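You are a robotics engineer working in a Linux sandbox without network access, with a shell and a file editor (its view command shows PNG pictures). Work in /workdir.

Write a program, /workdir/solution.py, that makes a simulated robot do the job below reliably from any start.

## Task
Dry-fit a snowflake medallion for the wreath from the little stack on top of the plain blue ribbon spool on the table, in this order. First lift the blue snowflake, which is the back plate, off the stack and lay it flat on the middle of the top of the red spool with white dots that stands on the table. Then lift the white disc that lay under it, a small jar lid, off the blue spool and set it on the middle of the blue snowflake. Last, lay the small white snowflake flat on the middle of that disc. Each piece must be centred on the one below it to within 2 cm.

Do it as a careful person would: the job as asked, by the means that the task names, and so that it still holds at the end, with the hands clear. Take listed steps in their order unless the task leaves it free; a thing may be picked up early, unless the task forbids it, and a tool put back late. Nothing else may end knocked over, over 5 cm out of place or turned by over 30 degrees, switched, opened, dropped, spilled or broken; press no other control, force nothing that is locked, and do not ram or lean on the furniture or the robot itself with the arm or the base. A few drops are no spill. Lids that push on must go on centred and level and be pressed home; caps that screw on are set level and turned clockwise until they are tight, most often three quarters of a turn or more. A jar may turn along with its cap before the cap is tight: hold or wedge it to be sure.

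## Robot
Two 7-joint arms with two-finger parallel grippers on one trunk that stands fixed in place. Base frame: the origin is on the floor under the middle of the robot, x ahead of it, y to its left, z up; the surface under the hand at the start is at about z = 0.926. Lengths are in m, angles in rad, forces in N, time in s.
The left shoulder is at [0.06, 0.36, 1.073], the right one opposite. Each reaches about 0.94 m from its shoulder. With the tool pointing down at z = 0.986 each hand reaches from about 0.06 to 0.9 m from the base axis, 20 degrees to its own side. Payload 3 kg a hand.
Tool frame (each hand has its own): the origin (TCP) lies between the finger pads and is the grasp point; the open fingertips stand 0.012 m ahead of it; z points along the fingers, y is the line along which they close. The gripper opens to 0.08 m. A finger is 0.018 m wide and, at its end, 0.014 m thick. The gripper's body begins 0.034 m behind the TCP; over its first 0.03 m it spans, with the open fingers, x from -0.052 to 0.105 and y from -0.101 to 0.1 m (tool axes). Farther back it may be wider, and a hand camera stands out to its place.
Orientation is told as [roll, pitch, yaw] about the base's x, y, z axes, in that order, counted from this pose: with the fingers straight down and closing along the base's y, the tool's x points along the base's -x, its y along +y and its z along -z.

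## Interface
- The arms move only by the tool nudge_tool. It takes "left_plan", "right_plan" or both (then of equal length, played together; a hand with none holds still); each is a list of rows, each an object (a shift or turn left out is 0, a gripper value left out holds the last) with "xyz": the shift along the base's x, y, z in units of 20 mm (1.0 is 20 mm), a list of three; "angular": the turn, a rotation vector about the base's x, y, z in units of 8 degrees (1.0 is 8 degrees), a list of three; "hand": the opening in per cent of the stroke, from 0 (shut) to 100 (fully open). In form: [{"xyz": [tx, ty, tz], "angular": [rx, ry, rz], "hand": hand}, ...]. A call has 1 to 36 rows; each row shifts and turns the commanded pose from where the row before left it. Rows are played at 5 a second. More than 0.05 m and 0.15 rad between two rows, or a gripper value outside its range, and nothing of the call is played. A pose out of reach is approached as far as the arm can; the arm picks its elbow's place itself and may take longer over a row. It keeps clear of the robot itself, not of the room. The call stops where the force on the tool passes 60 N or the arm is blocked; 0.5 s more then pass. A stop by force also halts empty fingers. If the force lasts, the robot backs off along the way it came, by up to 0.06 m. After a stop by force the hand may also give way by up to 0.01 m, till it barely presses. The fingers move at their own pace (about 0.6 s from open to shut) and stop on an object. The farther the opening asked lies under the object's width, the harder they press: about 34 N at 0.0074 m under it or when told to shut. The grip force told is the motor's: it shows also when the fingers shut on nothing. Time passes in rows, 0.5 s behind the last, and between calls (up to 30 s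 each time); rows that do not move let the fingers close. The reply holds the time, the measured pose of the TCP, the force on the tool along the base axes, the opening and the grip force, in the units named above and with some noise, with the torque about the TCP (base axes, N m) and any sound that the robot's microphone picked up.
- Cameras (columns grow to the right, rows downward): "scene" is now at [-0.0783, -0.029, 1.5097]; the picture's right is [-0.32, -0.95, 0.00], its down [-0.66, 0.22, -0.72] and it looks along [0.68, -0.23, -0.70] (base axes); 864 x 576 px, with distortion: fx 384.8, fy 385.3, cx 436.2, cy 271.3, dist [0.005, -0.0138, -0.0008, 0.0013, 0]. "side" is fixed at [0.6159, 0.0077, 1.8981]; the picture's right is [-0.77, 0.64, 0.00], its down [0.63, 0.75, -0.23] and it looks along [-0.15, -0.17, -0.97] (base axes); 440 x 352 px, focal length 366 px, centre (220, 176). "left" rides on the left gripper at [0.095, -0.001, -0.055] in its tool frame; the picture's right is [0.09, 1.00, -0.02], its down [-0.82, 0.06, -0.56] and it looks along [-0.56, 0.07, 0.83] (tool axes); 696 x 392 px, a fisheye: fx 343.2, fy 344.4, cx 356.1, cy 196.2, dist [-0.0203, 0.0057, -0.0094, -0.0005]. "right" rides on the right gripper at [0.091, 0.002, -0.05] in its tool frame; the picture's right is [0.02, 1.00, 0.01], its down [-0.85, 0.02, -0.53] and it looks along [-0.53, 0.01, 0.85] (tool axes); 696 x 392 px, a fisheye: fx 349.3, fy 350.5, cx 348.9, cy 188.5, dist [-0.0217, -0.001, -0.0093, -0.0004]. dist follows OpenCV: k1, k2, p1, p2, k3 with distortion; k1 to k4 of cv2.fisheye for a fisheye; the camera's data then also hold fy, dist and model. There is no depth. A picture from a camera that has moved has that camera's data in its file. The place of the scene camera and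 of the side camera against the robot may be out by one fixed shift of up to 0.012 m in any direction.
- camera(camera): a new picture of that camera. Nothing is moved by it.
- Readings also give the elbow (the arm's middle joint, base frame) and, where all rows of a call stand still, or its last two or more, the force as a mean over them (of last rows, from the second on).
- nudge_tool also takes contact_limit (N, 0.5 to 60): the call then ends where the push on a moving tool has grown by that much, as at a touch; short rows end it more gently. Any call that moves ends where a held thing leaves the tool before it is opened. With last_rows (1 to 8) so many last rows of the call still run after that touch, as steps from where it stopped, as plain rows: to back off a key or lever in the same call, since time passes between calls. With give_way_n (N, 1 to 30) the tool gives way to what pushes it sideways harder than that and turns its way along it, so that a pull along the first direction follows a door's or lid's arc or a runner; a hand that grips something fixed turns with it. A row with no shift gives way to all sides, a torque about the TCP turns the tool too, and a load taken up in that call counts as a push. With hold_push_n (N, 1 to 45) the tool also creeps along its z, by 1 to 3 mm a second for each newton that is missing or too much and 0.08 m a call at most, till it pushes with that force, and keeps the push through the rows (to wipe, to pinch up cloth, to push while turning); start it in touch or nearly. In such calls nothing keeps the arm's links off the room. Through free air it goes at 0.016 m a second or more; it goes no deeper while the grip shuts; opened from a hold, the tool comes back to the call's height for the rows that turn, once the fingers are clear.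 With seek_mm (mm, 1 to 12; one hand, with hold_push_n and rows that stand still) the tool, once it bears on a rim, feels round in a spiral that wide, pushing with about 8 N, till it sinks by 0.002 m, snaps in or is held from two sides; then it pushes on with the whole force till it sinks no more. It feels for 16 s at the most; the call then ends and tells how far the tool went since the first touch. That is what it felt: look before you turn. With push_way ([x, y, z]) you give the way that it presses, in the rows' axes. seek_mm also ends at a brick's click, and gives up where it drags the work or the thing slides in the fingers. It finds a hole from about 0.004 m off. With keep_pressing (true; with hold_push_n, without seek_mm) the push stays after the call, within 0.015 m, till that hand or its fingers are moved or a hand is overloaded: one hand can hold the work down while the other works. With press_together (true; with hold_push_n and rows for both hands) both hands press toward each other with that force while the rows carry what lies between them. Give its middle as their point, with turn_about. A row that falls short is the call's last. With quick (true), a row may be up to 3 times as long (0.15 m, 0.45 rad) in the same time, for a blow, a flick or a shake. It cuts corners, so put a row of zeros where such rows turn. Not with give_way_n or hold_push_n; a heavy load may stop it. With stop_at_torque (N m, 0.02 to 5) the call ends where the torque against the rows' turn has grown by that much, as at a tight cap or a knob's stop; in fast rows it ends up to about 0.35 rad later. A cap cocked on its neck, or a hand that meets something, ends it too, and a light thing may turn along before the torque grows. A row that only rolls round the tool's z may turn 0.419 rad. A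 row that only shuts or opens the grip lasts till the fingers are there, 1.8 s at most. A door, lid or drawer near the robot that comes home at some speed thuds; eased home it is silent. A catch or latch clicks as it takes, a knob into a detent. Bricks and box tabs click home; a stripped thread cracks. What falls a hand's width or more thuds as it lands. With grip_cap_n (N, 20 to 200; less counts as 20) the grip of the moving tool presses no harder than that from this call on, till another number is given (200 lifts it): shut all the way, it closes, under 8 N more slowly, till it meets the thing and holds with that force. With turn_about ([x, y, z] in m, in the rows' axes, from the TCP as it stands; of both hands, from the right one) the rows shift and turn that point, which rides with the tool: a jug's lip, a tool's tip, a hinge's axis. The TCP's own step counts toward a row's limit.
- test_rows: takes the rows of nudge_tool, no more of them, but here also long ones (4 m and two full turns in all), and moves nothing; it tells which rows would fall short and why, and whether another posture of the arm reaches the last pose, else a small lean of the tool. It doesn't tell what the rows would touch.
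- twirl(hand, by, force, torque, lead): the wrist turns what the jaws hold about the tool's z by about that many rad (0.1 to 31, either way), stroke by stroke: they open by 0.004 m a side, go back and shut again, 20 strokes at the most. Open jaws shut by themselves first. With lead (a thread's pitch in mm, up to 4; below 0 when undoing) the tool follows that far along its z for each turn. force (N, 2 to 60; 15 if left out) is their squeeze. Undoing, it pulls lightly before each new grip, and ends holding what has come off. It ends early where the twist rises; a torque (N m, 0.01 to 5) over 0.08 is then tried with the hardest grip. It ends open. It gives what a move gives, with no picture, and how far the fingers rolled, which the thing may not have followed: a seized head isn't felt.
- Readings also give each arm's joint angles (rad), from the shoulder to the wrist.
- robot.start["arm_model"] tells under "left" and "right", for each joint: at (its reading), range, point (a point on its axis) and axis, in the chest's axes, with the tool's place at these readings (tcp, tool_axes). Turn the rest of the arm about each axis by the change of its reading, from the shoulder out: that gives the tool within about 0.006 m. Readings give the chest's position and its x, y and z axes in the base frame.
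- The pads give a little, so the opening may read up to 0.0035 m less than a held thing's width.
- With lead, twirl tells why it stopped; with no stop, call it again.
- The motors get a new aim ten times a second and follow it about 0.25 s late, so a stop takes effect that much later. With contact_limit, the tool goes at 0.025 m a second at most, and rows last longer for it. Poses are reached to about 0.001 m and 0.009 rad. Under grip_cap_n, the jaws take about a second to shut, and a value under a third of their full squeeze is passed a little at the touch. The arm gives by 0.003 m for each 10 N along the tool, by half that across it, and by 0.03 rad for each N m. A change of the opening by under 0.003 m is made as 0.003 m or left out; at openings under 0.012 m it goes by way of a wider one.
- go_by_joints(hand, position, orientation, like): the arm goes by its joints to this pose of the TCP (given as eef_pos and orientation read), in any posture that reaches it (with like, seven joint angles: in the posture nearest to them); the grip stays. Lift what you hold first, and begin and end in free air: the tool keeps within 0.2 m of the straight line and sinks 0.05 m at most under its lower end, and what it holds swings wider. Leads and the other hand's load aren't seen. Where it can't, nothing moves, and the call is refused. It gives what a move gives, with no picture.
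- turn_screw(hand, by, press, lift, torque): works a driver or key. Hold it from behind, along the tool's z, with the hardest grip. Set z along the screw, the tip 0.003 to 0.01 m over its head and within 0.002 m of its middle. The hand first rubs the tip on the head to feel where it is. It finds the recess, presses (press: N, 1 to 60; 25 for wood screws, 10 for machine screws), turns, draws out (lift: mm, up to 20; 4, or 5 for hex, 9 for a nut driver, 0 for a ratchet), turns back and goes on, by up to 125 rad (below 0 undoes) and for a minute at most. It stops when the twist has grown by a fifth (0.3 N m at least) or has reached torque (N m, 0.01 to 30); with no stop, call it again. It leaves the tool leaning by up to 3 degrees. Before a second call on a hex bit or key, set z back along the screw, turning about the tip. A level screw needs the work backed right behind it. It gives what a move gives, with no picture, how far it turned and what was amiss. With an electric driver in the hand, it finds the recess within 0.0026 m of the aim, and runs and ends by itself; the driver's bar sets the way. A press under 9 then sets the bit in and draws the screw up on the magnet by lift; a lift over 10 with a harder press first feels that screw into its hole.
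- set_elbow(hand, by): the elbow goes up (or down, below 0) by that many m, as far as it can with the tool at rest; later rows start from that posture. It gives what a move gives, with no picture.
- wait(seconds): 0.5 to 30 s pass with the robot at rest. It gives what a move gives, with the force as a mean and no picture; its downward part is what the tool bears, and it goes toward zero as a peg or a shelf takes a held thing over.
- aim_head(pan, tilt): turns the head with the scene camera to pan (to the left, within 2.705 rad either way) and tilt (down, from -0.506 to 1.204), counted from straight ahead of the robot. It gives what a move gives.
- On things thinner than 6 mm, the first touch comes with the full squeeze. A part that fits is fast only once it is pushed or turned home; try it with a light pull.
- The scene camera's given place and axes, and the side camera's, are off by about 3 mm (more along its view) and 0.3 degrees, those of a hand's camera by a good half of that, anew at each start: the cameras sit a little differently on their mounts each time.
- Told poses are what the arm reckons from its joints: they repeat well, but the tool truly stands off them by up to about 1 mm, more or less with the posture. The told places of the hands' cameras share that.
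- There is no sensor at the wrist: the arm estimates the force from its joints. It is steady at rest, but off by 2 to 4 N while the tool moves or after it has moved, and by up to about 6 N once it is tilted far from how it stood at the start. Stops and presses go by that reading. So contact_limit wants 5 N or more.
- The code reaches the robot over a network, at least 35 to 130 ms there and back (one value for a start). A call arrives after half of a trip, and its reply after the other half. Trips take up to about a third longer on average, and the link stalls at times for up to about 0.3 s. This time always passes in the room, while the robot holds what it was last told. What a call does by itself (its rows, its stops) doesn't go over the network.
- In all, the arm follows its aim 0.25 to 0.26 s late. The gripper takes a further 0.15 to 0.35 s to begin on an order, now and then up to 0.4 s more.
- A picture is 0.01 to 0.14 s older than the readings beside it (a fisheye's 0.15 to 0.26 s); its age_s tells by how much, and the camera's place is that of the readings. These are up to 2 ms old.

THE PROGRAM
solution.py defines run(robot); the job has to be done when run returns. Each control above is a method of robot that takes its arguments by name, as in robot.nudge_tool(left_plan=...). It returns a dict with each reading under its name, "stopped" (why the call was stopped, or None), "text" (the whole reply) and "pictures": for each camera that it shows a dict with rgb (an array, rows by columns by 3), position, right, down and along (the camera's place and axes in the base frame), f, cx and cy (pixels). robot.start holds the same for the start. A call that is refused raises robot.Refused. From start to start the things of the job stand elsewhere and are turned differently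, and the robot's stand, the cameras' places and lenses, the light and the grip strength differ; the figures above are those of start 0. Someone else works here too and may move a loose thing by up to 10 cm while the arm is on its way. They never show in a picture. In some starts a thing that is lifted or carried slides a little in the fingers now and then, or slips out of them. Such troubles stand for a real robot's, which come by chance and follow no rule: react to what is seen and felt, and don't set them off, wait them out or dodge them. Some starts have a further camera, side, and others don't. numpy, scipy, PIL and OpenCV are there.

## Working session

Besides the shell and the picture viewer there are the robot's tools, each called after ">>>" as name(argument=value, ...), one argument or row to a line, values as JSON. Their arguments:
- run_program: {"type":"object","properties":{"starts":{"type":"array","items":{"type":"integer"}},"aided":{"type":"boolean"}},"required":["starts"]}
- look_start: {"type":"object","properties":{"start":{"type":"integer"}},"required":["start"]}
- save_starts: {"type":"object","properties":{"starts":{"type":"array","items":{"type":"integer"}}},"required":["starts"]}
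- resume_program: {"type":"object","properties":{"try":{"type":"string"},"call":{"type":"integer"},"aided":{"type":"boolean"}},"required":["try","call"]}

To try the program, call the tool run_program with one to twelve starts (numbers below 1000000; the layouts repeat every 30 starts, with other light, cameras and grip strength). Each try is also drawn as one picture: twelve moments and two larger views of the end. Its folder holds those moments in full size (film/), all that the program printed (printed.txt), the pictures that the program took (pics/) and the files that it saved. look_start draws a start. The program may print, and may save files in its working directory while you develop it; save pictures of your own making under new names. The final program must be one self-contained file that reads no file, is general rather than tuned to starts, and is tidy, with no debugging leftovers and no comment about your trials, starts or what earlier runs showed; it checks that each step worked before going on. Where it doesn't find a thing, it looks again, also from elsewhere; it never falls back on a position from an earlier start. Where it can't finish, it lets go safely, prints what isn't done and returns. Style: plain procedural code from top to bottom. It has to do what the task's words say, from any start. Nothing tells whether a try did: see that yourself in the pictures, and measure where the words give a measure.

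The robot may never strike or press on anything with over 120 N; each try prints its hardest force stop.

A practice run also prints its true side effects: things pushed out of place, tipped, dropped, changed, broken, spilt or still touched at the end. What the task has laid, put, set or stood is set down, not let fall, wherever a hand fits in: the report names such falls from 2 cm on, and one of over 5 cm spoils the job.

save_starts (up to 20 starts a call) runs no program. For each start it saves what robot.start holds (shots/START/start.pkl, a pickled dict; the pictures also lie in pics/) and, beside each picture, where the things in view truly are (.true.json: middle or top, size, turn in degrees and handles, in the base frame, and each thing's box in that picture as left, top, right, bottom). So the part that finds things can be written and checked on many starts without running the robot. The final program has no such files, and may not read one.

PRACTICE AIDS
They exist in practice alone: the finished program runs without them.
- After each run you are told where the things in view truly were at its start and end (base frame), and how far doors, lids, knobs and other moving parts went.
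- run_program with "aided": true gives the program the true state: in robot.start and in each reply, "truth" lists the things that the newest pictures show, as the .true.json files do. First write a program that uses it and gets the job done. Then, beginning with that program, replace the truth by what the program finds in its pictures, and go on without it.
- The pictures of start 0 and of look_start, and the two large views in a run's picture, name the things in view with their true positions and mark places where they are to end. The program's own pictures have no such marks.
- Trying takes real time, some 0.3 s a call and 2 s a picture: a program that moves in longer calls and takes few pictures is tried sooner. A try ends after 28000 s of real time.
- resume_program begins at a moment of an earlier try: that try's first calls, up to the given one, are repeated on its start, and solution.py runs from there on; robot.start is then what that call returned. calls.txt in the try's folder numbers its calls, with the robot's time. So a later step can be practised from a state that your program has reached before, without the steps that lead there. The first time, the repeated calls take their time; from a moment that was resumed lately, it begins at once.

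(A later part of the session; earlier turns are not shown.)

```bash
cd /workdir && for s in 11 20; do echo == $s; cut -c1-230 runs/011_start$s/log.txt; done
```

```text
== 11
18.7 survey table 0.8247 [('red spool', [0.637, -0.021, 0.889], 0.91), ('blue spool', [0.647, 0.184, 0.889], 0.94)]
29.9 detect#1 red spool right aim [0.637, -0.021, 0.889] ([0.6375, -0.0206, 0.8901], 'r', 0.0471, 'sc', 0.91, 2, 'slope', [0.0, 0.0]) ERR [-0.5, -0.6, 0.6] -0.9 tilt 0
34.2 detect#2 blue spool right aim [0.647, 0.184, 0.889] ([0.6464, 0.1841, 0.8898], 'r', 0.047, 'sc', 0.93, 2, 'slope', [0.0, 0.0]) ERR [-0.6, -0.9, 0.3] -1.0 tilt 0
34.2 detect#3 blue snowflake right aim [0.646, 0.184, 0.89] ([0.6475, 0.1061, 0.8403], 'r', 0.0319, 'sc', 0.68, 2, 'slope', [0.0, 0.0]) ERR [-0.5, 0.1, 0.3] -0.6 tilt 0
39.8 detect#4 blue snowflake right aim [0.648, 0.106, 0.84] ([0.6474, 0.1059, 0.8384], 'r', 0.0321, 'sc', 0.68, 2, 'slope', [0.0, 0.0]) ERR [-0.6, -0.1, -1.6] -0.4 tilt 0
39.8 PLAN blue snowflake right [0.647, 0.106, 0.844, 1.859, 0.0] gap/work/strain [0.138, -0.019, 0.049]
   shift#5 flake  [0.8, 1.0, 0.0]
   lower True z [0.6477, 0.1065, 0.8441, 1.855, -0.007] z-expected mm -0.7 F [0.4, 0.2, 0.8] gap [0.137]
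   grip 0.0515 50.8 z 0.8452
   shift#6 spool held [0.7, 0.4, 0.0]
   shift#7 flake held [0.3, 0.7, 0.0]
   lower True z [0.6386, -0.0206, 0.9019, 1.855, 0.002] z-expected mm -0.2 F [0.5, 0.6, 1.2] gap [0.122]
79.1 detect#8 blue snowflake right aim [0.638, -0.021, 0.894] ([0.6381, -0.0209, 0.8928], 'r', 0.0316, 'sc', 0.68, 2, 'slope', [0.0, 0.0]) ERR [0.1, 0.1, -1.2] -0.9 tilt 0
79.1 detect#9 red spool right aim [0.638, -0.021, 0.89] ([0.6384, -0.0203, 0.8898], 'r', 0.0472, 'sc', 0.95, 2, 'slope', [0.0, 0.0]) ERR [0.4, -0.3, 0.3] -0.8 tilt 0
   elbow off 0.094 [0.61, 0.1, 0.94, 3.27, 0.2] [0.14, 0.69, 0.7, 1.63, -0.7, 0.89, -2.15]
85.6 detect#10 lid right aim [0.647, 0.106, 0.835] ([0.6488, 0.112, 0.8344], 'r', 0.0224, 'sc', 0.96, 2, 'slope', [0.0, 0.0]) ERR [-1.2, -0.0, -1.1] -0.6 tilt 0
85.6 PLAN lid right [0.65, 0.11, 0.839, -1.047, 0.2] gap/work/strain [0.134, -0.011, 0.063]
   shift#11 lid  [0.2, -1.1, 0.0]
   lower False z [0.6497, 0.1102, 0.8385, -1.044, 0.201] z-expected mm -0.9 F [1.9, -0.3, 1.6] gap [0.134]
   grip 0.0441 50.7 z 0.8386
   shift#12 spool held [-1.0, 0.4, 0.0]
   shift#13 lid held [-0.6, -0.6, 0.0]
   lower True z [0.6392, -0.0221, 0.9075, -1.055, 0.206] z-expected mm -1.7 F [0.7, 0.3, 3.5] gap [0.157]
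124.4 detect#14 lid right aim [0.638, -0.021, 0.905] ([0.6373, -0.0219, 0.9041], 'r', 0.0222, 'sc', 0.91, 2, 'slope', [0.0, 0.0]) ERR [-0.7, -0.9, -0.4] -0.8 tilt 0
124.4 detect#15 red spool right aim [0.638, -0.02, 0.89] ([0.6377, -0.0207, 0.8892], 'r', 0.0473, 'sc', 0.92, 2, 'slope', [0.0, 0.0]) ERR [-0.3, -0.7, -0.3] -0.7 tilt 0
   hints white snowflake [[0.542, -0.109, 0.826], [0.567, 0.037, 0.835], [0.585, -0.134, 0.826]]
131.4 detect#16 white snowflake right aim [0.542, -0.109, 0.826] ([0.5443, -0.1079, 0.8246], 'r', 0.0324, 'sc', 0.89, 2, 'slope', [0.0, 0.0]) ERR [-0.7, -0.9, -2.4] -0.1 tilt 0
131.4 PLAN white snowflake right [0.544, -0.108, 0.83, 1.496, 0.0] gap/work/strain [0.065, -0.018, 0.478]
   shift#17 flake  [0.6, 1.1, 0.0]
   lower True z [0.5448, -0.1085, 0.837, 1.494, -0.007] z-expected mm 0.3 F [1.7, -0.5, 1.4] gap [0.065]
   grip 0.0 39.4 z 0.8385
  !! pick the fingers didn't close on the white snowflake
161.6 detect#18 white snowflake right aim [0.544, -0.108, 0.825] ([0.5347, -0.0912, 0.8272], 'r', 0.0318, 'sc', 0.89, 2, 'slope', [0.0, 0.0]) ERR [-0.3, -0.2, 0.2] -0.7 tilt 0
161.6 PLAN white snowflake right [0.535, -0.091, 0.832, 0.175, 0.0] gap/work/strain [0.065, -0.015, 0.466]
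   shift#19 flake  [-1.1, -0.2, 0.0]
   lower True z [0.5346, -0.0907, 0.8347, 0.175, 0.0] z-expected mm -2.0 F [1.0, 0.1, 2.4] gap [0.065]
   grip 0.0511 51.2 z 0.8359
   shift#20 spool held [1.0, 0.3, 0.0]
   shift#21 flake held [-2.8, -0.7, 0.0]
   lower True z [0.6374, -0.0221, 0.9178, 0.175, 0.002] z-expected mm 1.0 F [-0.3, 1.0, 3.4] gap [0.127]
200.0 detect#22 white snowflake right aim [0.637, -0.022, 0.908] ([0.6362, -0.0216, 0.9084], 'r', 0.0322, 'sc', 0.77, 2, 'slope', [0.0, 0.0]) ERR [-0.8, -0.6, -0.6] -0.3 tilt 0
200.0 detect#23 red spool right aim [0.638, -0.021, 0.889] ([0.6376, -0.0208, 0.8901], 'r', 0.0472, 'sc', 0.88, 2, 'slope', [0.0, 0.0]) ERR [-0.4, -0.8, 0.6] -0.8 tilt 0
real 256 cpu 24
== 20
19.1 survey table 0.8215 [('red spool', [0.725, -0.041, 0.886], 0.78), ('blue spool', [0.72, 0.132, 0.886], 0.88)]
29.2 detect#1 red spool right aim [0.725, -0.041, 0.886] ([0.7253, -0.0397, 0.8834], 'r', 0.0468, 'sc', 0.87, 2, 'slope', [0.0, 0.0]) ERR [0.3, 0.3, -0.6] -0.7 tilt 0
41.5 detect#2 blue spool left aim [0.72, 0.132, 0.886] ([0.7215, 0.132, 0.8828], 'r', 0.0484, 'sc', 0.93, 2, 'slope', [0.0, 0.0]) ERR [0.5, -0.0, -1.2] 0.9 tilt 0
41.5 detect#3 blue snowflake left aim [0.722, 0.132, 0.883] ([0.7216, 0.0491, 0.8328], 'r', 0.0326, 'sc', 0.64, 2, 'slope', [0.0, 0.0]) ERR [-0.4, -2.9, -2.2] 0.6 tilt 0
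46.9 detect#4 blue snowflake left aim [0.722, 0.049, 0.833] ([0.7222, 0.0506, 0.8346], 'r', 0.0324, 'sc', 0.68, 2, 'slope', [0.0, 0.0]) ERR [0.2, -1.4, -0.4] 0.4 tilt 0
46.9 PLAN blue snowflake left [0.722, 0.051, 0.84, -1.627, 0.0] gap/work/strain [0.079, -0.021, 0.0]
   shift#5 flake  [-2.6, 0.8, 0.0]
   lower False z [0.7223, 0.0509, 0.8393, -1.63, -0.002] z-expected mm -0.4 F [1.5, 0.0, 0.8] gap [0.079]
   grip 0.0511 27.8 z 0.8393
   shift#6 spool held [-2.8, -0.2, 0.0]
   shift#7 flake held [-1.1, 0.5, 0.0]
   lower True z [0.7257, -0.04, 0.8962, -1.63, -0.002] z-expected mm 0.7 F [1.3, 0.3, 1.4] gap [0.126]
83.9 detect#8 blue snowflake left aim [0.725, -0.04, 0.887] ([0.725, -0.0383, 0.8894], 'r', 0.032, 'sc', 0.65, 2, 'slope', [0.0, 0.0]) ERR [-1.0, 0.7, 1.4] 0.0 tilt 0
83.9 detect#9 red spool left aim [0.725, -0.04, 0.883] None
89.2 detect#10 red spool left aim [0.725, -0.04, 0.883] ([0.7244, -0.0397, 0.887], 'r', 0.0473, 'sc', 0.75, 2, 'slope', [0.0, 0.0]) ERR [-0.6, 0.3, 3.0] -0.2 tilt 0
93.7 detect#11 red spool left aim [0.724, -0.04, 0.887] ([0.724, -0.0401, 0.8871], 'r', 0.0474, 'sc', 0.73, 2, 'slope', [0.0, 0.0]) ERR [-1.0, -0.1, 3.1] -0.1 tilt 0
   elbow off 0.081 [0.68, 0.06, 0.94, -3.04, 0.2] [-0.09, 0.59, 0.63, 1.76, -0.62, 0.81, -2.19]
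98.3 detect#12 lid left aim [0.722, 0.051, 0.831] ([0.7202, 0.0622, 0.8296], 'r', 0.0228, 'sc', 0.93, 2, 'slope', [0.0, 0.0]) ERR [-0.8, 1.2, -0.9] 0.3 tilt 0
98.3 PLAN lid left [0.72, 0.062, 0.833, -1.396, 0.0] gap/work/strain [0.073, -0.022, 0.0]
   shift#13 lid  [-1.1, -2.1, 0.0]
   lower True z [0.7202, 0.0627, 0.8334, -1.394, 0.012] z-expected mm -0.1 F [0.6, -0.2, 1.0] gap [0.071]
   grip 0.0439 27.6 z 0.8348
   shift#14 spool held [-0.1, 0.3, 0.0]
   shift#15 lid held [-4.7, -7.9, 0.0]
   lower True z [0.7308, -0.0302, 0.9057, -1.395, -0.002] z-expected mm -2.1 F [0.3, -1.1, 1.0] gap [0.125]
136.2 detect#16 lid left aim [0.725, -0.038, 0.903] ([0.7294, -0.0303, 0.8988], 'r', 0.0226, 'sc', 0.78, 2, 'slope', [0.0, 0.0]) ERR [-0.6, 0.7, 0.3] 0.1 tilt 0
136.2 detect#17 red spool left aim [0.724, -0.04, 0.887] ([0.7251, -0.0399, 0.8847], 'r', 0.0479, 'sc', 0.53, 2, 'slope', [0.0, 0.0]) ERR [-0.9, 1.1, 0.7] 0.4 tilt 0
136.2 PLAN lid left [0.729, -0.03, 0.903, -0.524, -0.1] gap/work/strain [0.131, -0.012, 0.142]
   shift#18 lid  [0.6, -2.7, 0.0]
   lower False z [0.7282, -0.0297, 0.9035, -0.529, -0.099] z-expected mm 0.5 F [1.8, 1.4, 0.4] gap [0.131]
   grip 0.0439 26.6 z 0.9036
   shift#19 spool held [-0.4, -2.2, 0.0]
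   shift#20 lid held [5.9, -4.6, 0.0]
   lower True z [0.7195, -0.032, 0.9035, -0.529, -0.101] z-expected mm -1.3 F [0.9, 0.6, 0.8] gap [0.134]
169.8 detect#21 lid left aim [0.726, -0.038, 0.9] ([0.7206, -0.0338, 0.8996], 'r', 0.0225, 'sc', 0.87, 2, 'slope', [0.0, 0.0]) ERR [-0.4, 1.2, 1.1] 0.0 tilt 0
169.8 detect#22 red spool left aim [0.725, -0.04, 0.885] None
174.8 detect#23 red spool left aim [0.725, -0.04, 0.885] ([0.7249, -0.0398, 0.8865], 'r', 0.0473, 'sc', 0.72, 2, 'slope', [0.0, 0.0]) ERR [-1.1, 1.2, 2.5] -0.2 tilt 0
179.3 detect#24 red spool left aim [0.725, -0.04, 0.887] ([0.7245, -0.0403, 0.8877], 'r', 0.0473, 'sc', 0.74, 2, 'slope', [0.0, 0.0]) ERR [-1.5, 0.7, 3.7] -0.2 tilt 0
   hints white snowflake [[0.483, 0.145, 0.823], [0.758, 0.15, 0.899], [0.63, -0.099, 0.823]]
187.1 detect#25 white snowflake left aim [0.483, 0.145, 0.823] ([0.4818, 0.1467, 0.8246], 'r', 0.0321, 'sc', 0.88, 2, 'slope', [0.0, 0.0]) ERR [-1.2, 0.7, 3.6] 0.1 tilt 0
187.1 PLAN white snowflake right [0.482, 0.147, 0.83, 1.481, 0.0] gap/work/strain [0.039, -0.015, 0.0]
   shift#26 flake  [-0.0, -5.0, 0.0]
   lower False z [0.4822, 0.1465, 0.8297, 1.48, -0.004] z-expected mm -3.8 F [-0.7, 1.8, 3.0] gap [0.038]
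   grip 0.0508 28.0 z 0.8297
  STOP 210.8 stopped in row 7 (right hand): the held thing left the tool; the commanded pose is now the measured one
  !! travel the right hand was stopped on its way: stopped in row 7 (right hand): the held thing left the tool; the commanded pose is now the measured one
  !! place the right hand was stopped on its way: stopped in row 7 (right hand): the held thing left the tool; the commanded pose is now the measured one
  !! travel the white snowflake slipped out of the fingers
  !! put_aside the white snowflake slipped out of the fingers
221.7 detect#27 white snowflake right aim [0.56, -0.0, 0.822] ([0.5276, 0.0665, 0.8169], 'r', 0.0324, 'sc', 0.87, 2, 'slope', [0.0, 0.0]) ERR [-1.4, 1.5, -4.1] 0.4 tilt 0
226.7 detect#28 white snowflake right aim [0.528, 0.067, 0.817] ([0.5283, 0.0661, 0.8186], 'r', 0.0321, 'sc', 0.89, 2, 'slope', [0.0, 0.0]) ERR [-0.7, 1.1, -2.4] 0.1 tilt 0
226.7 PLAN white snowflake right [0.528, 0.066, 0.824, 1.245, 0.0] gap/work/strain [0.085, -0.021, 0.125]
   shift#29 flake  [-0.1, 0.6, 0.0]
   lower True z [0.5289, 0.066, 0.8295, 1.245, -0.002] z-expected mm -4.0 F [0.9, 1.9, -0.2] gap [0.085]
   grip 0.0508 27.9 z 0.8308
   shift#30 spool held [0.7, -0.6, 0.0]
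   shift#31 flake held [-0.9, 1.3, 0.0]
   lower False z [0.7206, -0.0338, 0.9119, 1.25, -0.002] z-expected mm -7.1 F [-0.3, 1.6, 3.4] gap [0.16]
  !! place there is nothing under the white snowflake where its seat should be
  SOUND 254.1 heard: thud
  STOP 254.1 stopped in row 8 (right hand): the held thing left the tool; the commanded pose is now the measured one
  !! travel the right hand was stopped on its way: stopped in row 8 (right hand): the held thing left the tool; the commanded pose is now the measured one
  !! put_aside the right hand was stopped on its way: stopped in row 8 (right hand): the held thing left the tool; the commanded pose is now the measured one
270.0 detect#32 white snowflake right aim [0.592, -0.006, 0.848] ([0.6055, -0.0244, 0.8193], 'r', 0.0322, 'sc', 0.85, 2, 'slope', [0.0, 0.0]) ERR [-0.5, -0.4, -2.7] 0.2 tilt 2
270.0 PLAN white snowflake right [0.606, -0.024, 0.824, 0.114, 0.0] gap/work/strain [0.121, -0.02, 0.087]
   shift#33 flake  [1.0, 0.4, 0.0]
   lower True z [0.6058, -0.0239, 0.8298, 0.112, 0.005] z-expected mm -3.7 F [0.6, 1.7, 0.7] gap [0.121]
   grip 0.0508 27.8 z 0.8307
   shift#34 spool held [1.8, 0.1, 0.0]
   shift#35 flake held [1.0, 0.3, 0.0]
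   lower False z [0.7205, -0.0347, 0.9113, 0.117, -0.002] z-expected mm -6.9 F [0.3, 1.2, 4.4] gap [0.154]
  !! place there is nothing under the white snowflake where its seat should be
  STOP 304.4 stopped in row 22 (right hand): the held thing left the tool; the commanded pose is now the measured one
  !! lower the white snowflake slipped out of the fingers
  !! put_aside the white snowflake slipped out of the fingers
319.4 detect#36 white snowflake right aim [0.56, 0.0, 0.822] None
323.9 detect#37 white snowflake right aim [0.56, 0.0, 0.822] ([0.7095, 0.0542, 0.821], 'r', 0.0318, 'sc', 0.59, 2, 'slope', [0.0, 0.0]) ERR [-1.5, -0.8, -2.0] -0.2 tilt 0
330.6 detect#38 white snowflake right aim [0.71, 0.054, 0.821] ([0.7112, 0.0553, 0.8228], 'r', 0.0318, 'sc', 0.84, 2, 'slope', [0.0, 0.0]) ERR [0.2, 0.3, -0.2] -0.2 tilt 0
330.6 PLAN white snowflake left [0.712, 0.06, 0.828, -1.761, 0.0] gap/work/strain [0.076, -0.022, 0.0]
   shift#39 flake  [-1.7, -1.3, 0.0]
   lower True z [0.7129, 0.0601, 0.8342, -1.761, 0.005] z-expected mm 0.7 F [2.6, 1.8, 1.5] gap [0.076]
   grip 0.0 20.8 z 0.8355
  !! pick the fingers didn't close on the white snowflake
367.1 detect#40 white snowflake left aim [0.711, 0.055, 0.823] ([0.7081, 0.0631, 0.8227], 'r', 0.0327, 'sc', 0.85, 2, 'slope', [0.0, 0.0]) ERR [-0.9, 1.1, -0.3] 0.7 tilt 0
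367.1 PLAN white snowflake left [0.708, 0.063, 0.828, -1.738, 0.0] gap/work/strain [0.077, -0.022, 0.0]
   shift#41 flake  None
   lower True z [0.7082, 0.0639, 0.8331, -1.737, 0.016] z-expected mm -0.4 F [1.5, -0.4, 0.1] gap [0.077]
   grip 0.0 21.9 z 0.8355
  !! pick the fingers didn't close on the white snowflake
394.2 detect#42 white snowflake left aim [0.708, 0.063, 0.823] ([0.6944, 0.0844, 0.8251], 'r', 0.0325, 'sc', 0.83, 2, 'slope', [0.0, 0.0]) ERR [-2.6, 0.4, 2.1] 0.5 tilt 0
394.2 PLAN white snowflake left [0.692, 0.079, 0.828, -1.899, 0.2] gap/work/strain [0.088, -0.016, 0.0]
   shift#43 flake  None
   lower True z [0.6927, 0.0785, 0.8331, -1.9, 0.201] z-expected mm -2.0 F [0.8, 1.0, 2.2] gap [0.088]
   grip 0.0527 28.4 z 0.8344
   shift#44 spool held [2.2, 0.1, 0.0]
   shift#45 flake held [-3.1, 3.2, 0.0]
   lower True z [0.7184, -0.0413, 0.9138, -2.594, 0.199] z-expected mm -2.4 F [0.0, 0.4, 1.2] gap [0.152]
428.3 detect#46 white snowflake left aim [0.721, -0.034, 0.907] ([0.723, -0.0323, 0.9041], 'r', 0.0327, 'sc', 0.66, 2, 'slope', [0.0, 0.0]) ERR [-1.0, 0.7, 1.1] 0.7 tilt 0
428.3 detect#47 red spool left aim [0.725, -0.04, 0.888] None
433.5 detect#48 red spool left aim [0.725, -0.04, 0.888] ([0.7267, -0.0401, 0.8876], 'r', 0.0472, 'sc', 0.59, 2, 'slope', [0.0, 0.0]) ERR [-1.3, 0.9, 3.6] -0.3 tilt 0
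438.1 detect#49 red spool left aim [0.727, -0.04, 0.888] ([0.7266, -0.0405, 0.8855], 'r', 0.0479, 'sc', 0.56, 2, 'slope', [0.0, 0.0]) ERR [-1.4, 0.5, 1.5] 0.4 tilt 0
real 532 cpu 39
```

View /workdir/runs/011_start20/film.png

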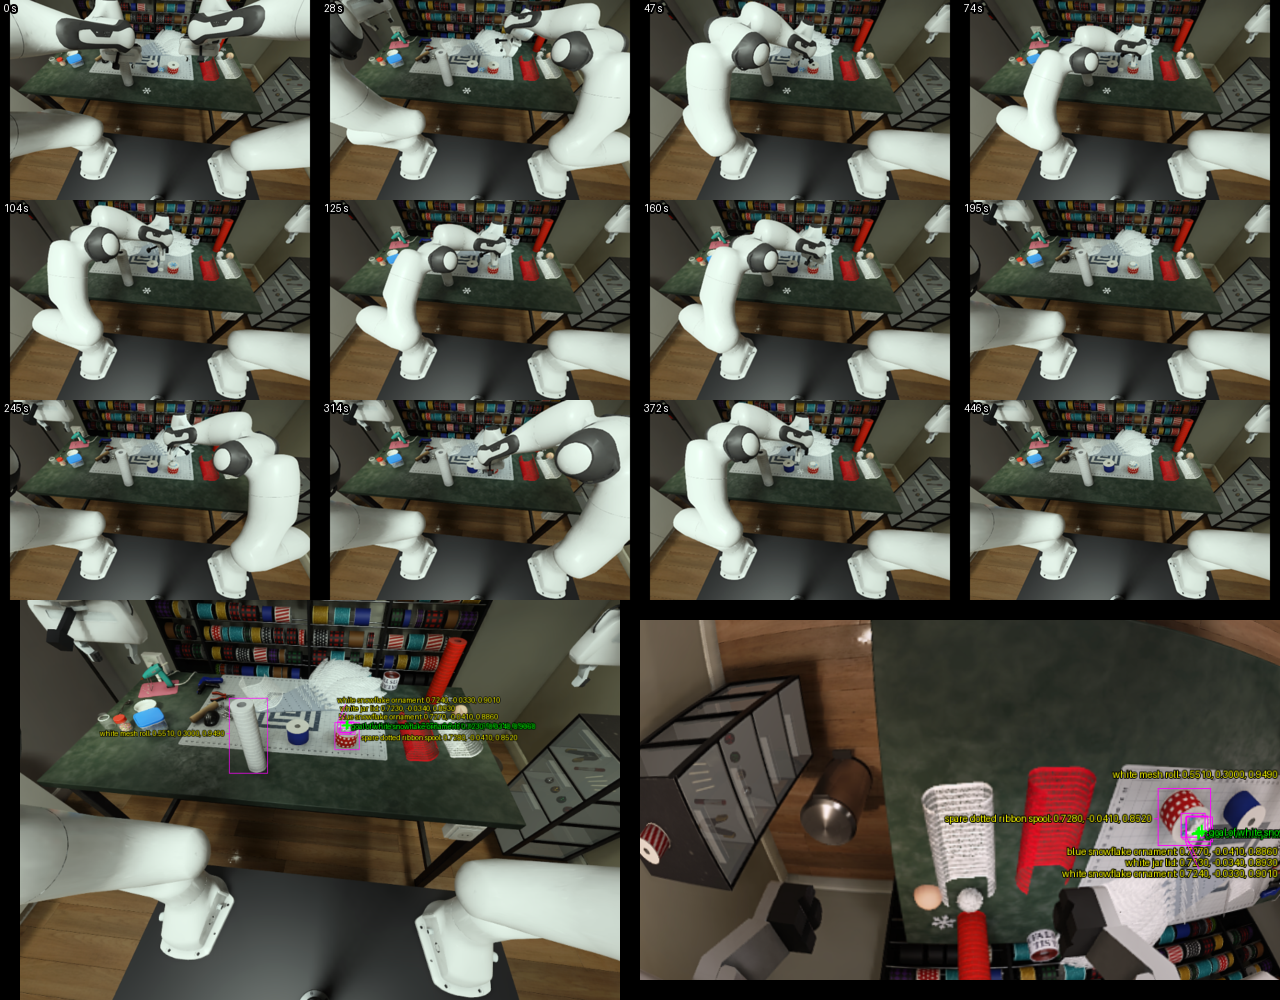

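```bash
cd /workdir && grep -h "detect#" runs/011_*/log.txt | grep -c None; for s in 1 2 3 10 12 13 17 24; do echo == $s; grep -v "detect#.*ERR\|hints" runs/011_start$s/log.txt | grep "lower\|grip\|None\|elbow\|STOP\|SOUND" | cut -c1-120; done
```

```text
4
== 1
   lower False z [0.6491, 0.1641, 1.0403, 3.7302, 0.3] z-expected mm 0.4 F [0.0, -0.6, 3.2] gap [0.22]
   grip 0.059 43.7 z 1.0404
   lower True z [0.7684, -0.0224, 1.035, 3.5592, 0.297] z-expected mm -0.9 F [-0.8, -1.1, 3.4] gap [0.095]
   lower False z [0.6458, 0.1627, 1.0396, 3.7562, 0.307] z-expected mm 0.6 F [0.5, -0.5, 4.1] gap [0.222]
   grip 0.0496 43.7 z 1.0398
   lower True z [0.7666, -0.0241, 1.0439, 3.5832, 0.307] z-expected mm -0.3 F [-0.2, -1.3, 3.1] gap [0.1]
   lower True z [0.4282, 0.0887, 0.9556, 0.911, 0.004] z-expected mm -2.3 F [-0.9, -1.6, 3.4] gap [0.317]
   grip 0.0573 44.0 z 0.9566
   lower True z [0.7665, -0.0249, 1.0567, 0.571, -0.208] z-expected mm 3.6 F [-0.4, -0.3, 2.3] gap [0.102]
== 2
  SOUND 5.3 heard: thud
   lower False z [0.6892, 0.0256, 1.0696, 0.421, -0.103] z-expected mm 0.2 F [-0.5, -1.3, -2.4] gap [0.199]
   grip 0.0561 36.6 z 1.0695
   lower True z [0.6419, -0.2303, 1.0619, 0.421, -0.11] z-expected mm 0.5 F [1.8, -0.1, -1.8] gap [0.102]
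   lower False z [0.6885, 0.0266, 1.0649, 0.523, -0.101] z-expected mm -0.7 F [1.2, -1.0, -2.5] gap [0.193]
   grip 0.0486 37.5 z 1.065
   shift#12 lid held None
   lower True z [0.6417, -0.2284, 1.0695, 0.524, -0.105] z-expected mm 0.9 F [-0.6, -2.4, -1.7] gap [0.103]
   elbow off 0.138 [0.4, -0.28, 1.01, -1.39, 0.0] [-0.45, -0.68, 0.69, 2.74, 0.49, 1.02, 1.24]
   lower True z [0.4, -0.2803, 0.9824, -1.393, 0.0] z-expected mm -2.8 F [2.2, -1.0, -2.4] gap [0.054]
   grip 0.0563 36.9 z 0.983
   lower True z [0.6416, -0.223, 1.0794, -1.22, 0.0] z-expected mm -0.3 F [1.6, -0.5, -1.1] gap [0.122]
== 3
   elbow off 0.084 [0.69, -0.1, 0.93, 1.67, -0.1] [-0.17, 0.65, 0.65, 1.66, -0.35, 0.94, -1.08]
   lower False z [0.6917, -0.0968, 0.8268, 1.669, -0.098] z-expected mm 0.8 F [-0.6, -1.0, -1.1] gap [0.045]
   grip 0.0505 49.2 z 0.8268
   lower True z [0.7746, -0.1606, 0.8886, 1.67, 0.154] z-expected mm 2.2 F [1.4, -0.2, -2.3] gap [0.064]
   lower False z [0.699, -0.0671, 0.8262, -1.222, 0.197] z-expected mm 0.7 F [-0.1, 0.2, 0.1] gap [0.045]
   grip 0.0435 48.1 z 0.8263
   lower True z [0.7764, -0.1636, 0.8945, -1.218, 0.197] z-expected mm -0.8 F [1.1, -2.1, -1.2] gap [0.069]
   lower True z [0.5128, -0.1929, 0.8211, 0.367, 0.0] z-expected mm 0.0 F [-0.1, -0.1, -1.1] gap [0.057]
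   grip 0.0505 48.7 z 0.822
   lower True z [0.7709, -0.16, 0.9035, 0.37, -0.002] z-expected mm 0.6 F [0.1, 0.8, -0.4] gap [0.084]
== 10
   lower False z [0.6298, -0.0981, 0.8142, 1.476, -0.003] z-expected mm -0.8 F [1.7, 1.0, 0.3] gap [0.117]
   grip 0.0508 20.0 z 0.8142
   lower True z [0.6344, -0.2752, 0.8773, 1.477, 0.244] z-expected mm -0.7 F [-0.6, 0.8, 0.7] gap [0.075]
   elbow off 0.082 [0.6, -0.03, 0.92, 2.68, 0.2] [-0.04, 0.52, 0.67, 1.92, -0.68, 0.82, -1.66]
   elbow off 0.082 [0.63, -0.06, 0.92, 1.75, -0.1] [-0.13, 0.55, 0.65, 1.85, -0.32, 0.83, -1.09]
   lower False z [0.6326, -0.0614, 0.8167, 1.744, -0.101] z-expected mm 0.5 F [0.3, -0.6, 2.3] gap [0.121]
   grip 0.0437 19.5 z 0.8167
   lower True z [0.6338, -0.2784, 0.884, 1.918, -0.101] z-expected mm -0.3 F [1.6, 0.0, -0.4] gap [0.052]
   lower True z [0.3497, -0.0644, 0.8107, 1.154, 0.098] z-expected mm -2.8 F [0.5, -0.2, -0.9] gap [0.297]
   grip 0.0505 19.9 z 0.8117
   lower True z [0.6338, -0.276, 0.8923, 1.155, 0.1] z-expected mm -0.1 F [-0.4, -0.2, -0.4] gap [0.074]
== 12
   lower False z [0.6912, 0.089, 0.8298, -1.476, -0.003] z-expected mm 0.5 F [-1.4, 0.1, 1.5] gap [0.052]
   grip 0.05 57.4 z 0.8299
   lower True z [0.6715, 0.0114, 0.8845, -1.475, -0.002] z-expected mm -0.6 F [-2.2, -0.6, 1.8] gap [0.104]
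   lower True z [0.6884, 0.099, 0.8266, -1.305, -0.007] z-expected mm -0.8 F [-1.3, -0.2, 1.9] gap [0.043]
   grip 0.043 57.7 z 0.8274
   lower True z [0.668, 0.0111, 0.8946, -1.304, 0.006] z-expected mm 0.9 F [-2.1, -0.2, 1.0] gap [0.098]
   lower True z [0.4247, -0.1248, 0.8191, -0.941, -0.005] z-expected mm -3.6 F [-1.3, -1.1, 1.0] gap [0.098]
   grip 0.0506 58.1 z 0.8201
   lower True z [0.6671, 0.0104, 0.9003, -0.939, 0.0] z-expected mm -1.4 F [-1.3, 0.1, 0.3] gap [0.095]
== 13
   lower True z [0.7012, 0.1407, 0.9192, -1.485, 0.503] z-expected mm 2.5 F [1.3, 0.2, 0.9] gap [0.026]
   grip 0.0521 50.3 z 0.9203
   shift#5 spool held None
   shift#7 spool held None
   elbow off 0.081 [0.73, -0.09, 1.0, -3.57, 0.4] [0.13, 0.83, 0.68, 1.31, -0.74, 0.82, -2.6]
   lower True z [0.7891, -0.1082, 0.919, -3.3942, 0.49] z-expected mm 3.8 F [-0.7, 0.7, 0.8] gap [0.054]
   lower False z [0.7023, 0.1388, 0.9236, -1.047, 0.497] z-expected mm -0.1 F [1.4, 0.2, -0.4] gap [0.049]
   grip 0.0439 49.4 z 0.9237
   lower True z [0.7867, -0.1046, 0.9266, -3.4922, 0.506] z-expected mm 4.0 F [-0.8, 0.4, 1.5] gap [0.054]
   lower True z [0.5498, -0.056, 0.8493, 0.946, 0.003] z-expected mm -2.9 F [-0.6, 0.0, 0.4] gap [0.102]
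   grip 0.0525 50.2 z 0.8507
   lower True z [0.7898, -0.1064, 0.933, 0.939, -0.003] z-expected mm 2.7 F [1.3, 1.1, 0.2] gap [0.082]
== 17
   lower False z [0.6871, 0.0858, 0.9221, 1.478, -0.298] z-expected mm -0.2 F [-0.2, -0.9, 0.9] gap [0.045]
   grip 0.052 21.7 z 0.9221
   lower True z [0.6762, -0.0852, 0.9196, 1.478, -0.302] z-expected mm 1.0 F [0.9, 1.5, 1.6] gap [0.11]
   lower False z [0.6872, 0.0849, 0.9224, -1.223, 0.193] z-expected mm 0.0 F [-0.3, -0.1, 1.3] gap [0.039]
   grip 0.0442 21.3 z 0.9224
   lower True z [0.6821, -0.0897, 0.9286, -1.222, 0.195] z-expected mm 3.0 F [0.3, 0.0, 3.0] gap [0.12]
   lower True z [0.4965, -0.093, 0.8499, 0.059, 0.1] z-expected mm -4.9 F [-0.4, 0.4, 1.6] gap [0.099]
   grip 0.0516 21.8 z 0.8506
   lower True z [0.6822, -0.0856, 0.9359, 0.071, 0.105] z-expected mm -1.0 F [0.6, 1.2, 0.1] gap [0.146]
== 24
   lower False z [0.709, 0.081, 0.9086, 1.482, -0.101] z-expected mm 0.1 F [2.0, 0.4, -0.3] gap [0.064]
   grip 0.0519 51.9 z 0.9085
   lower True z [0.7726, -0.2152, 0.9017, 2.88, -0.1] z-expected mm -0.4 F [1.6, 1.1, -0.4] gap [0.044]
   lower False z [0.7068, 0.0812, 0.904, 3.056, 0.204] z-expected mm 0.1 F [1.4, -0.2, 0.0] gap [0.061]
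   grip 0.0449 52.3 z 0.9041
   lower True z [0.7724, -0.2144, 0.9079, 1.312, 0.204] z-expected mm -0.2 F [1.9, -0.5, -0.5] gap [0.049]
   lower True z [0.5003, -0.0261, 0.8333, -0.991, -0.002] z-expected mm -0.6 F [1.2, 1.5, 0.5] gap [0.036]
   grip 0.0515 51.9 z 0.8345
   lower True z [0.7714, -0.2172, 0.9171, -0.995, -0.005] z-expected mm 0.6 F [0.9, 0.2, 0.7] gap [0.043]
```

View /workdir/runs/011_start2/film.png

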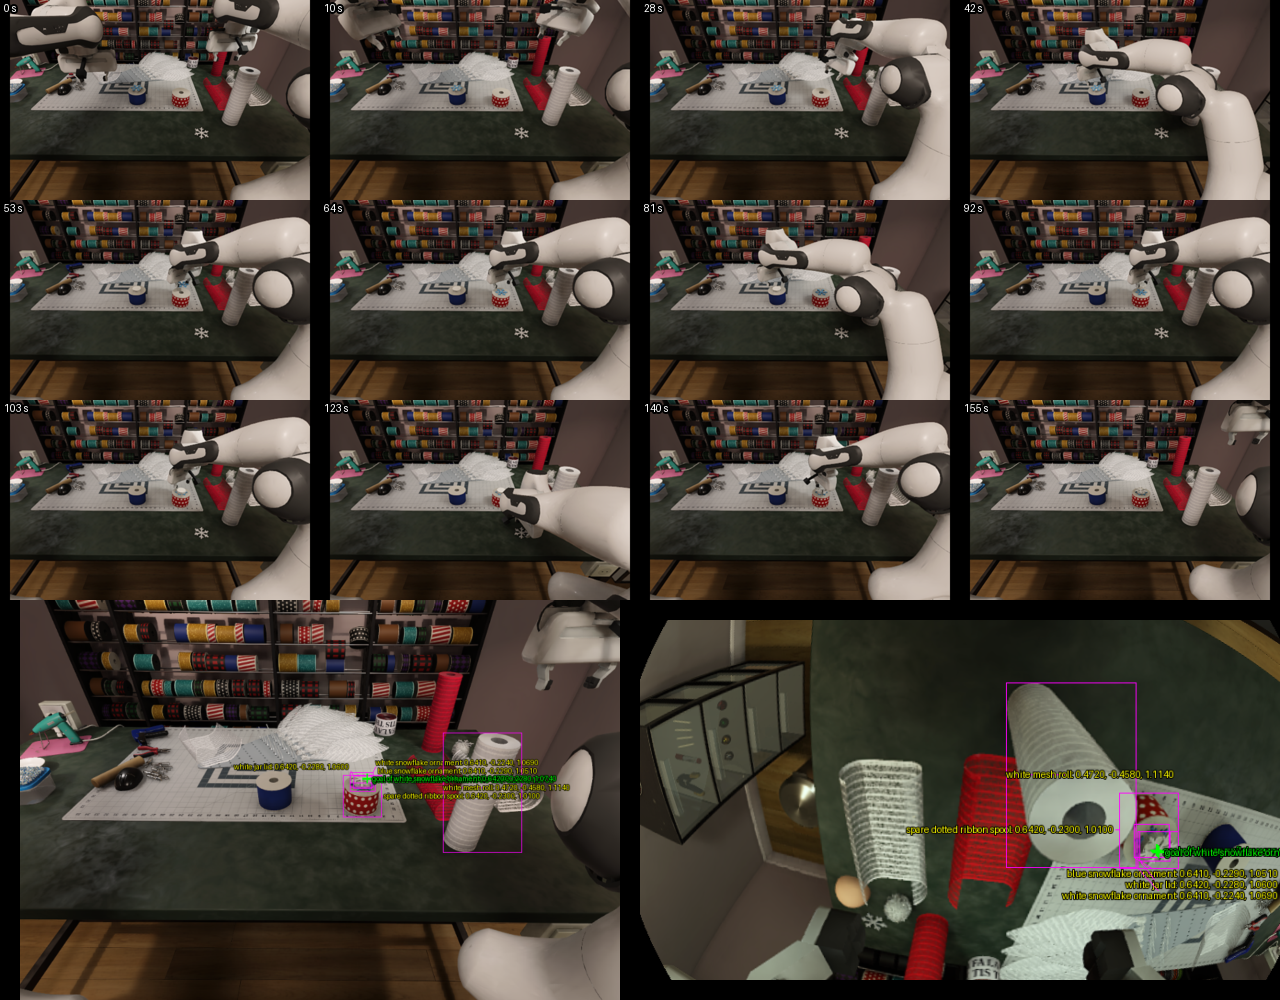

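```bash
cd /workdir && head -8 runs/011_start2/calls.txt | cut -c1-300; cat > show.py <<'EOF'
import sys,pickle,numpy as np,cv2
import core
def load(run): return pickle.load(open('runs/%s/log.pkl'%run,'rb'))
def imgs(L,ids):
    out=[]
    for i in ids:
        e=L[i]
        vs=e[2] if e[0]=='detect' else [e[2]]
        for v in vs:
            im=v['rgb'].copy(); im[v['free']==0]=(im[v['free']==0]*0.7+np.array([0,40,0])).astype(np.uint8)
            cv2.putText(im,'#%d'%i,(5,20),0,0.7,(255,255,0),2); out.append(im)
    return out
def sheet(ims,cols,path):
    while len(ims)%cols: ims.append(ims[0]*0)
    cv2.imwrite(path,np.vstack([np.hstack(ims[i:i+cols]) for i in range(0,len(ims),cols)])[...,::-1])
if __name__=='__main__':
    ims=[]
    for a in sys.argv[1:]:
        run,ids=a.split(':'); ims+=imgs(load(run),[int(i) for i in ids.split(',')])
    sheet(ims,2,'/tmp/s.png')
EOF
python3 show.py 011_start20:9,22,15,20,31,39
```

```text
1 2.0 s nudge_tool
2 5.3 s nudge_tool
3 5.4 s camera
4 5.5 s camera
5 7.1 s nudge_tool
6 7.2 s camera
7 7.2 s camera
8 8.6 s nudge_tool
```

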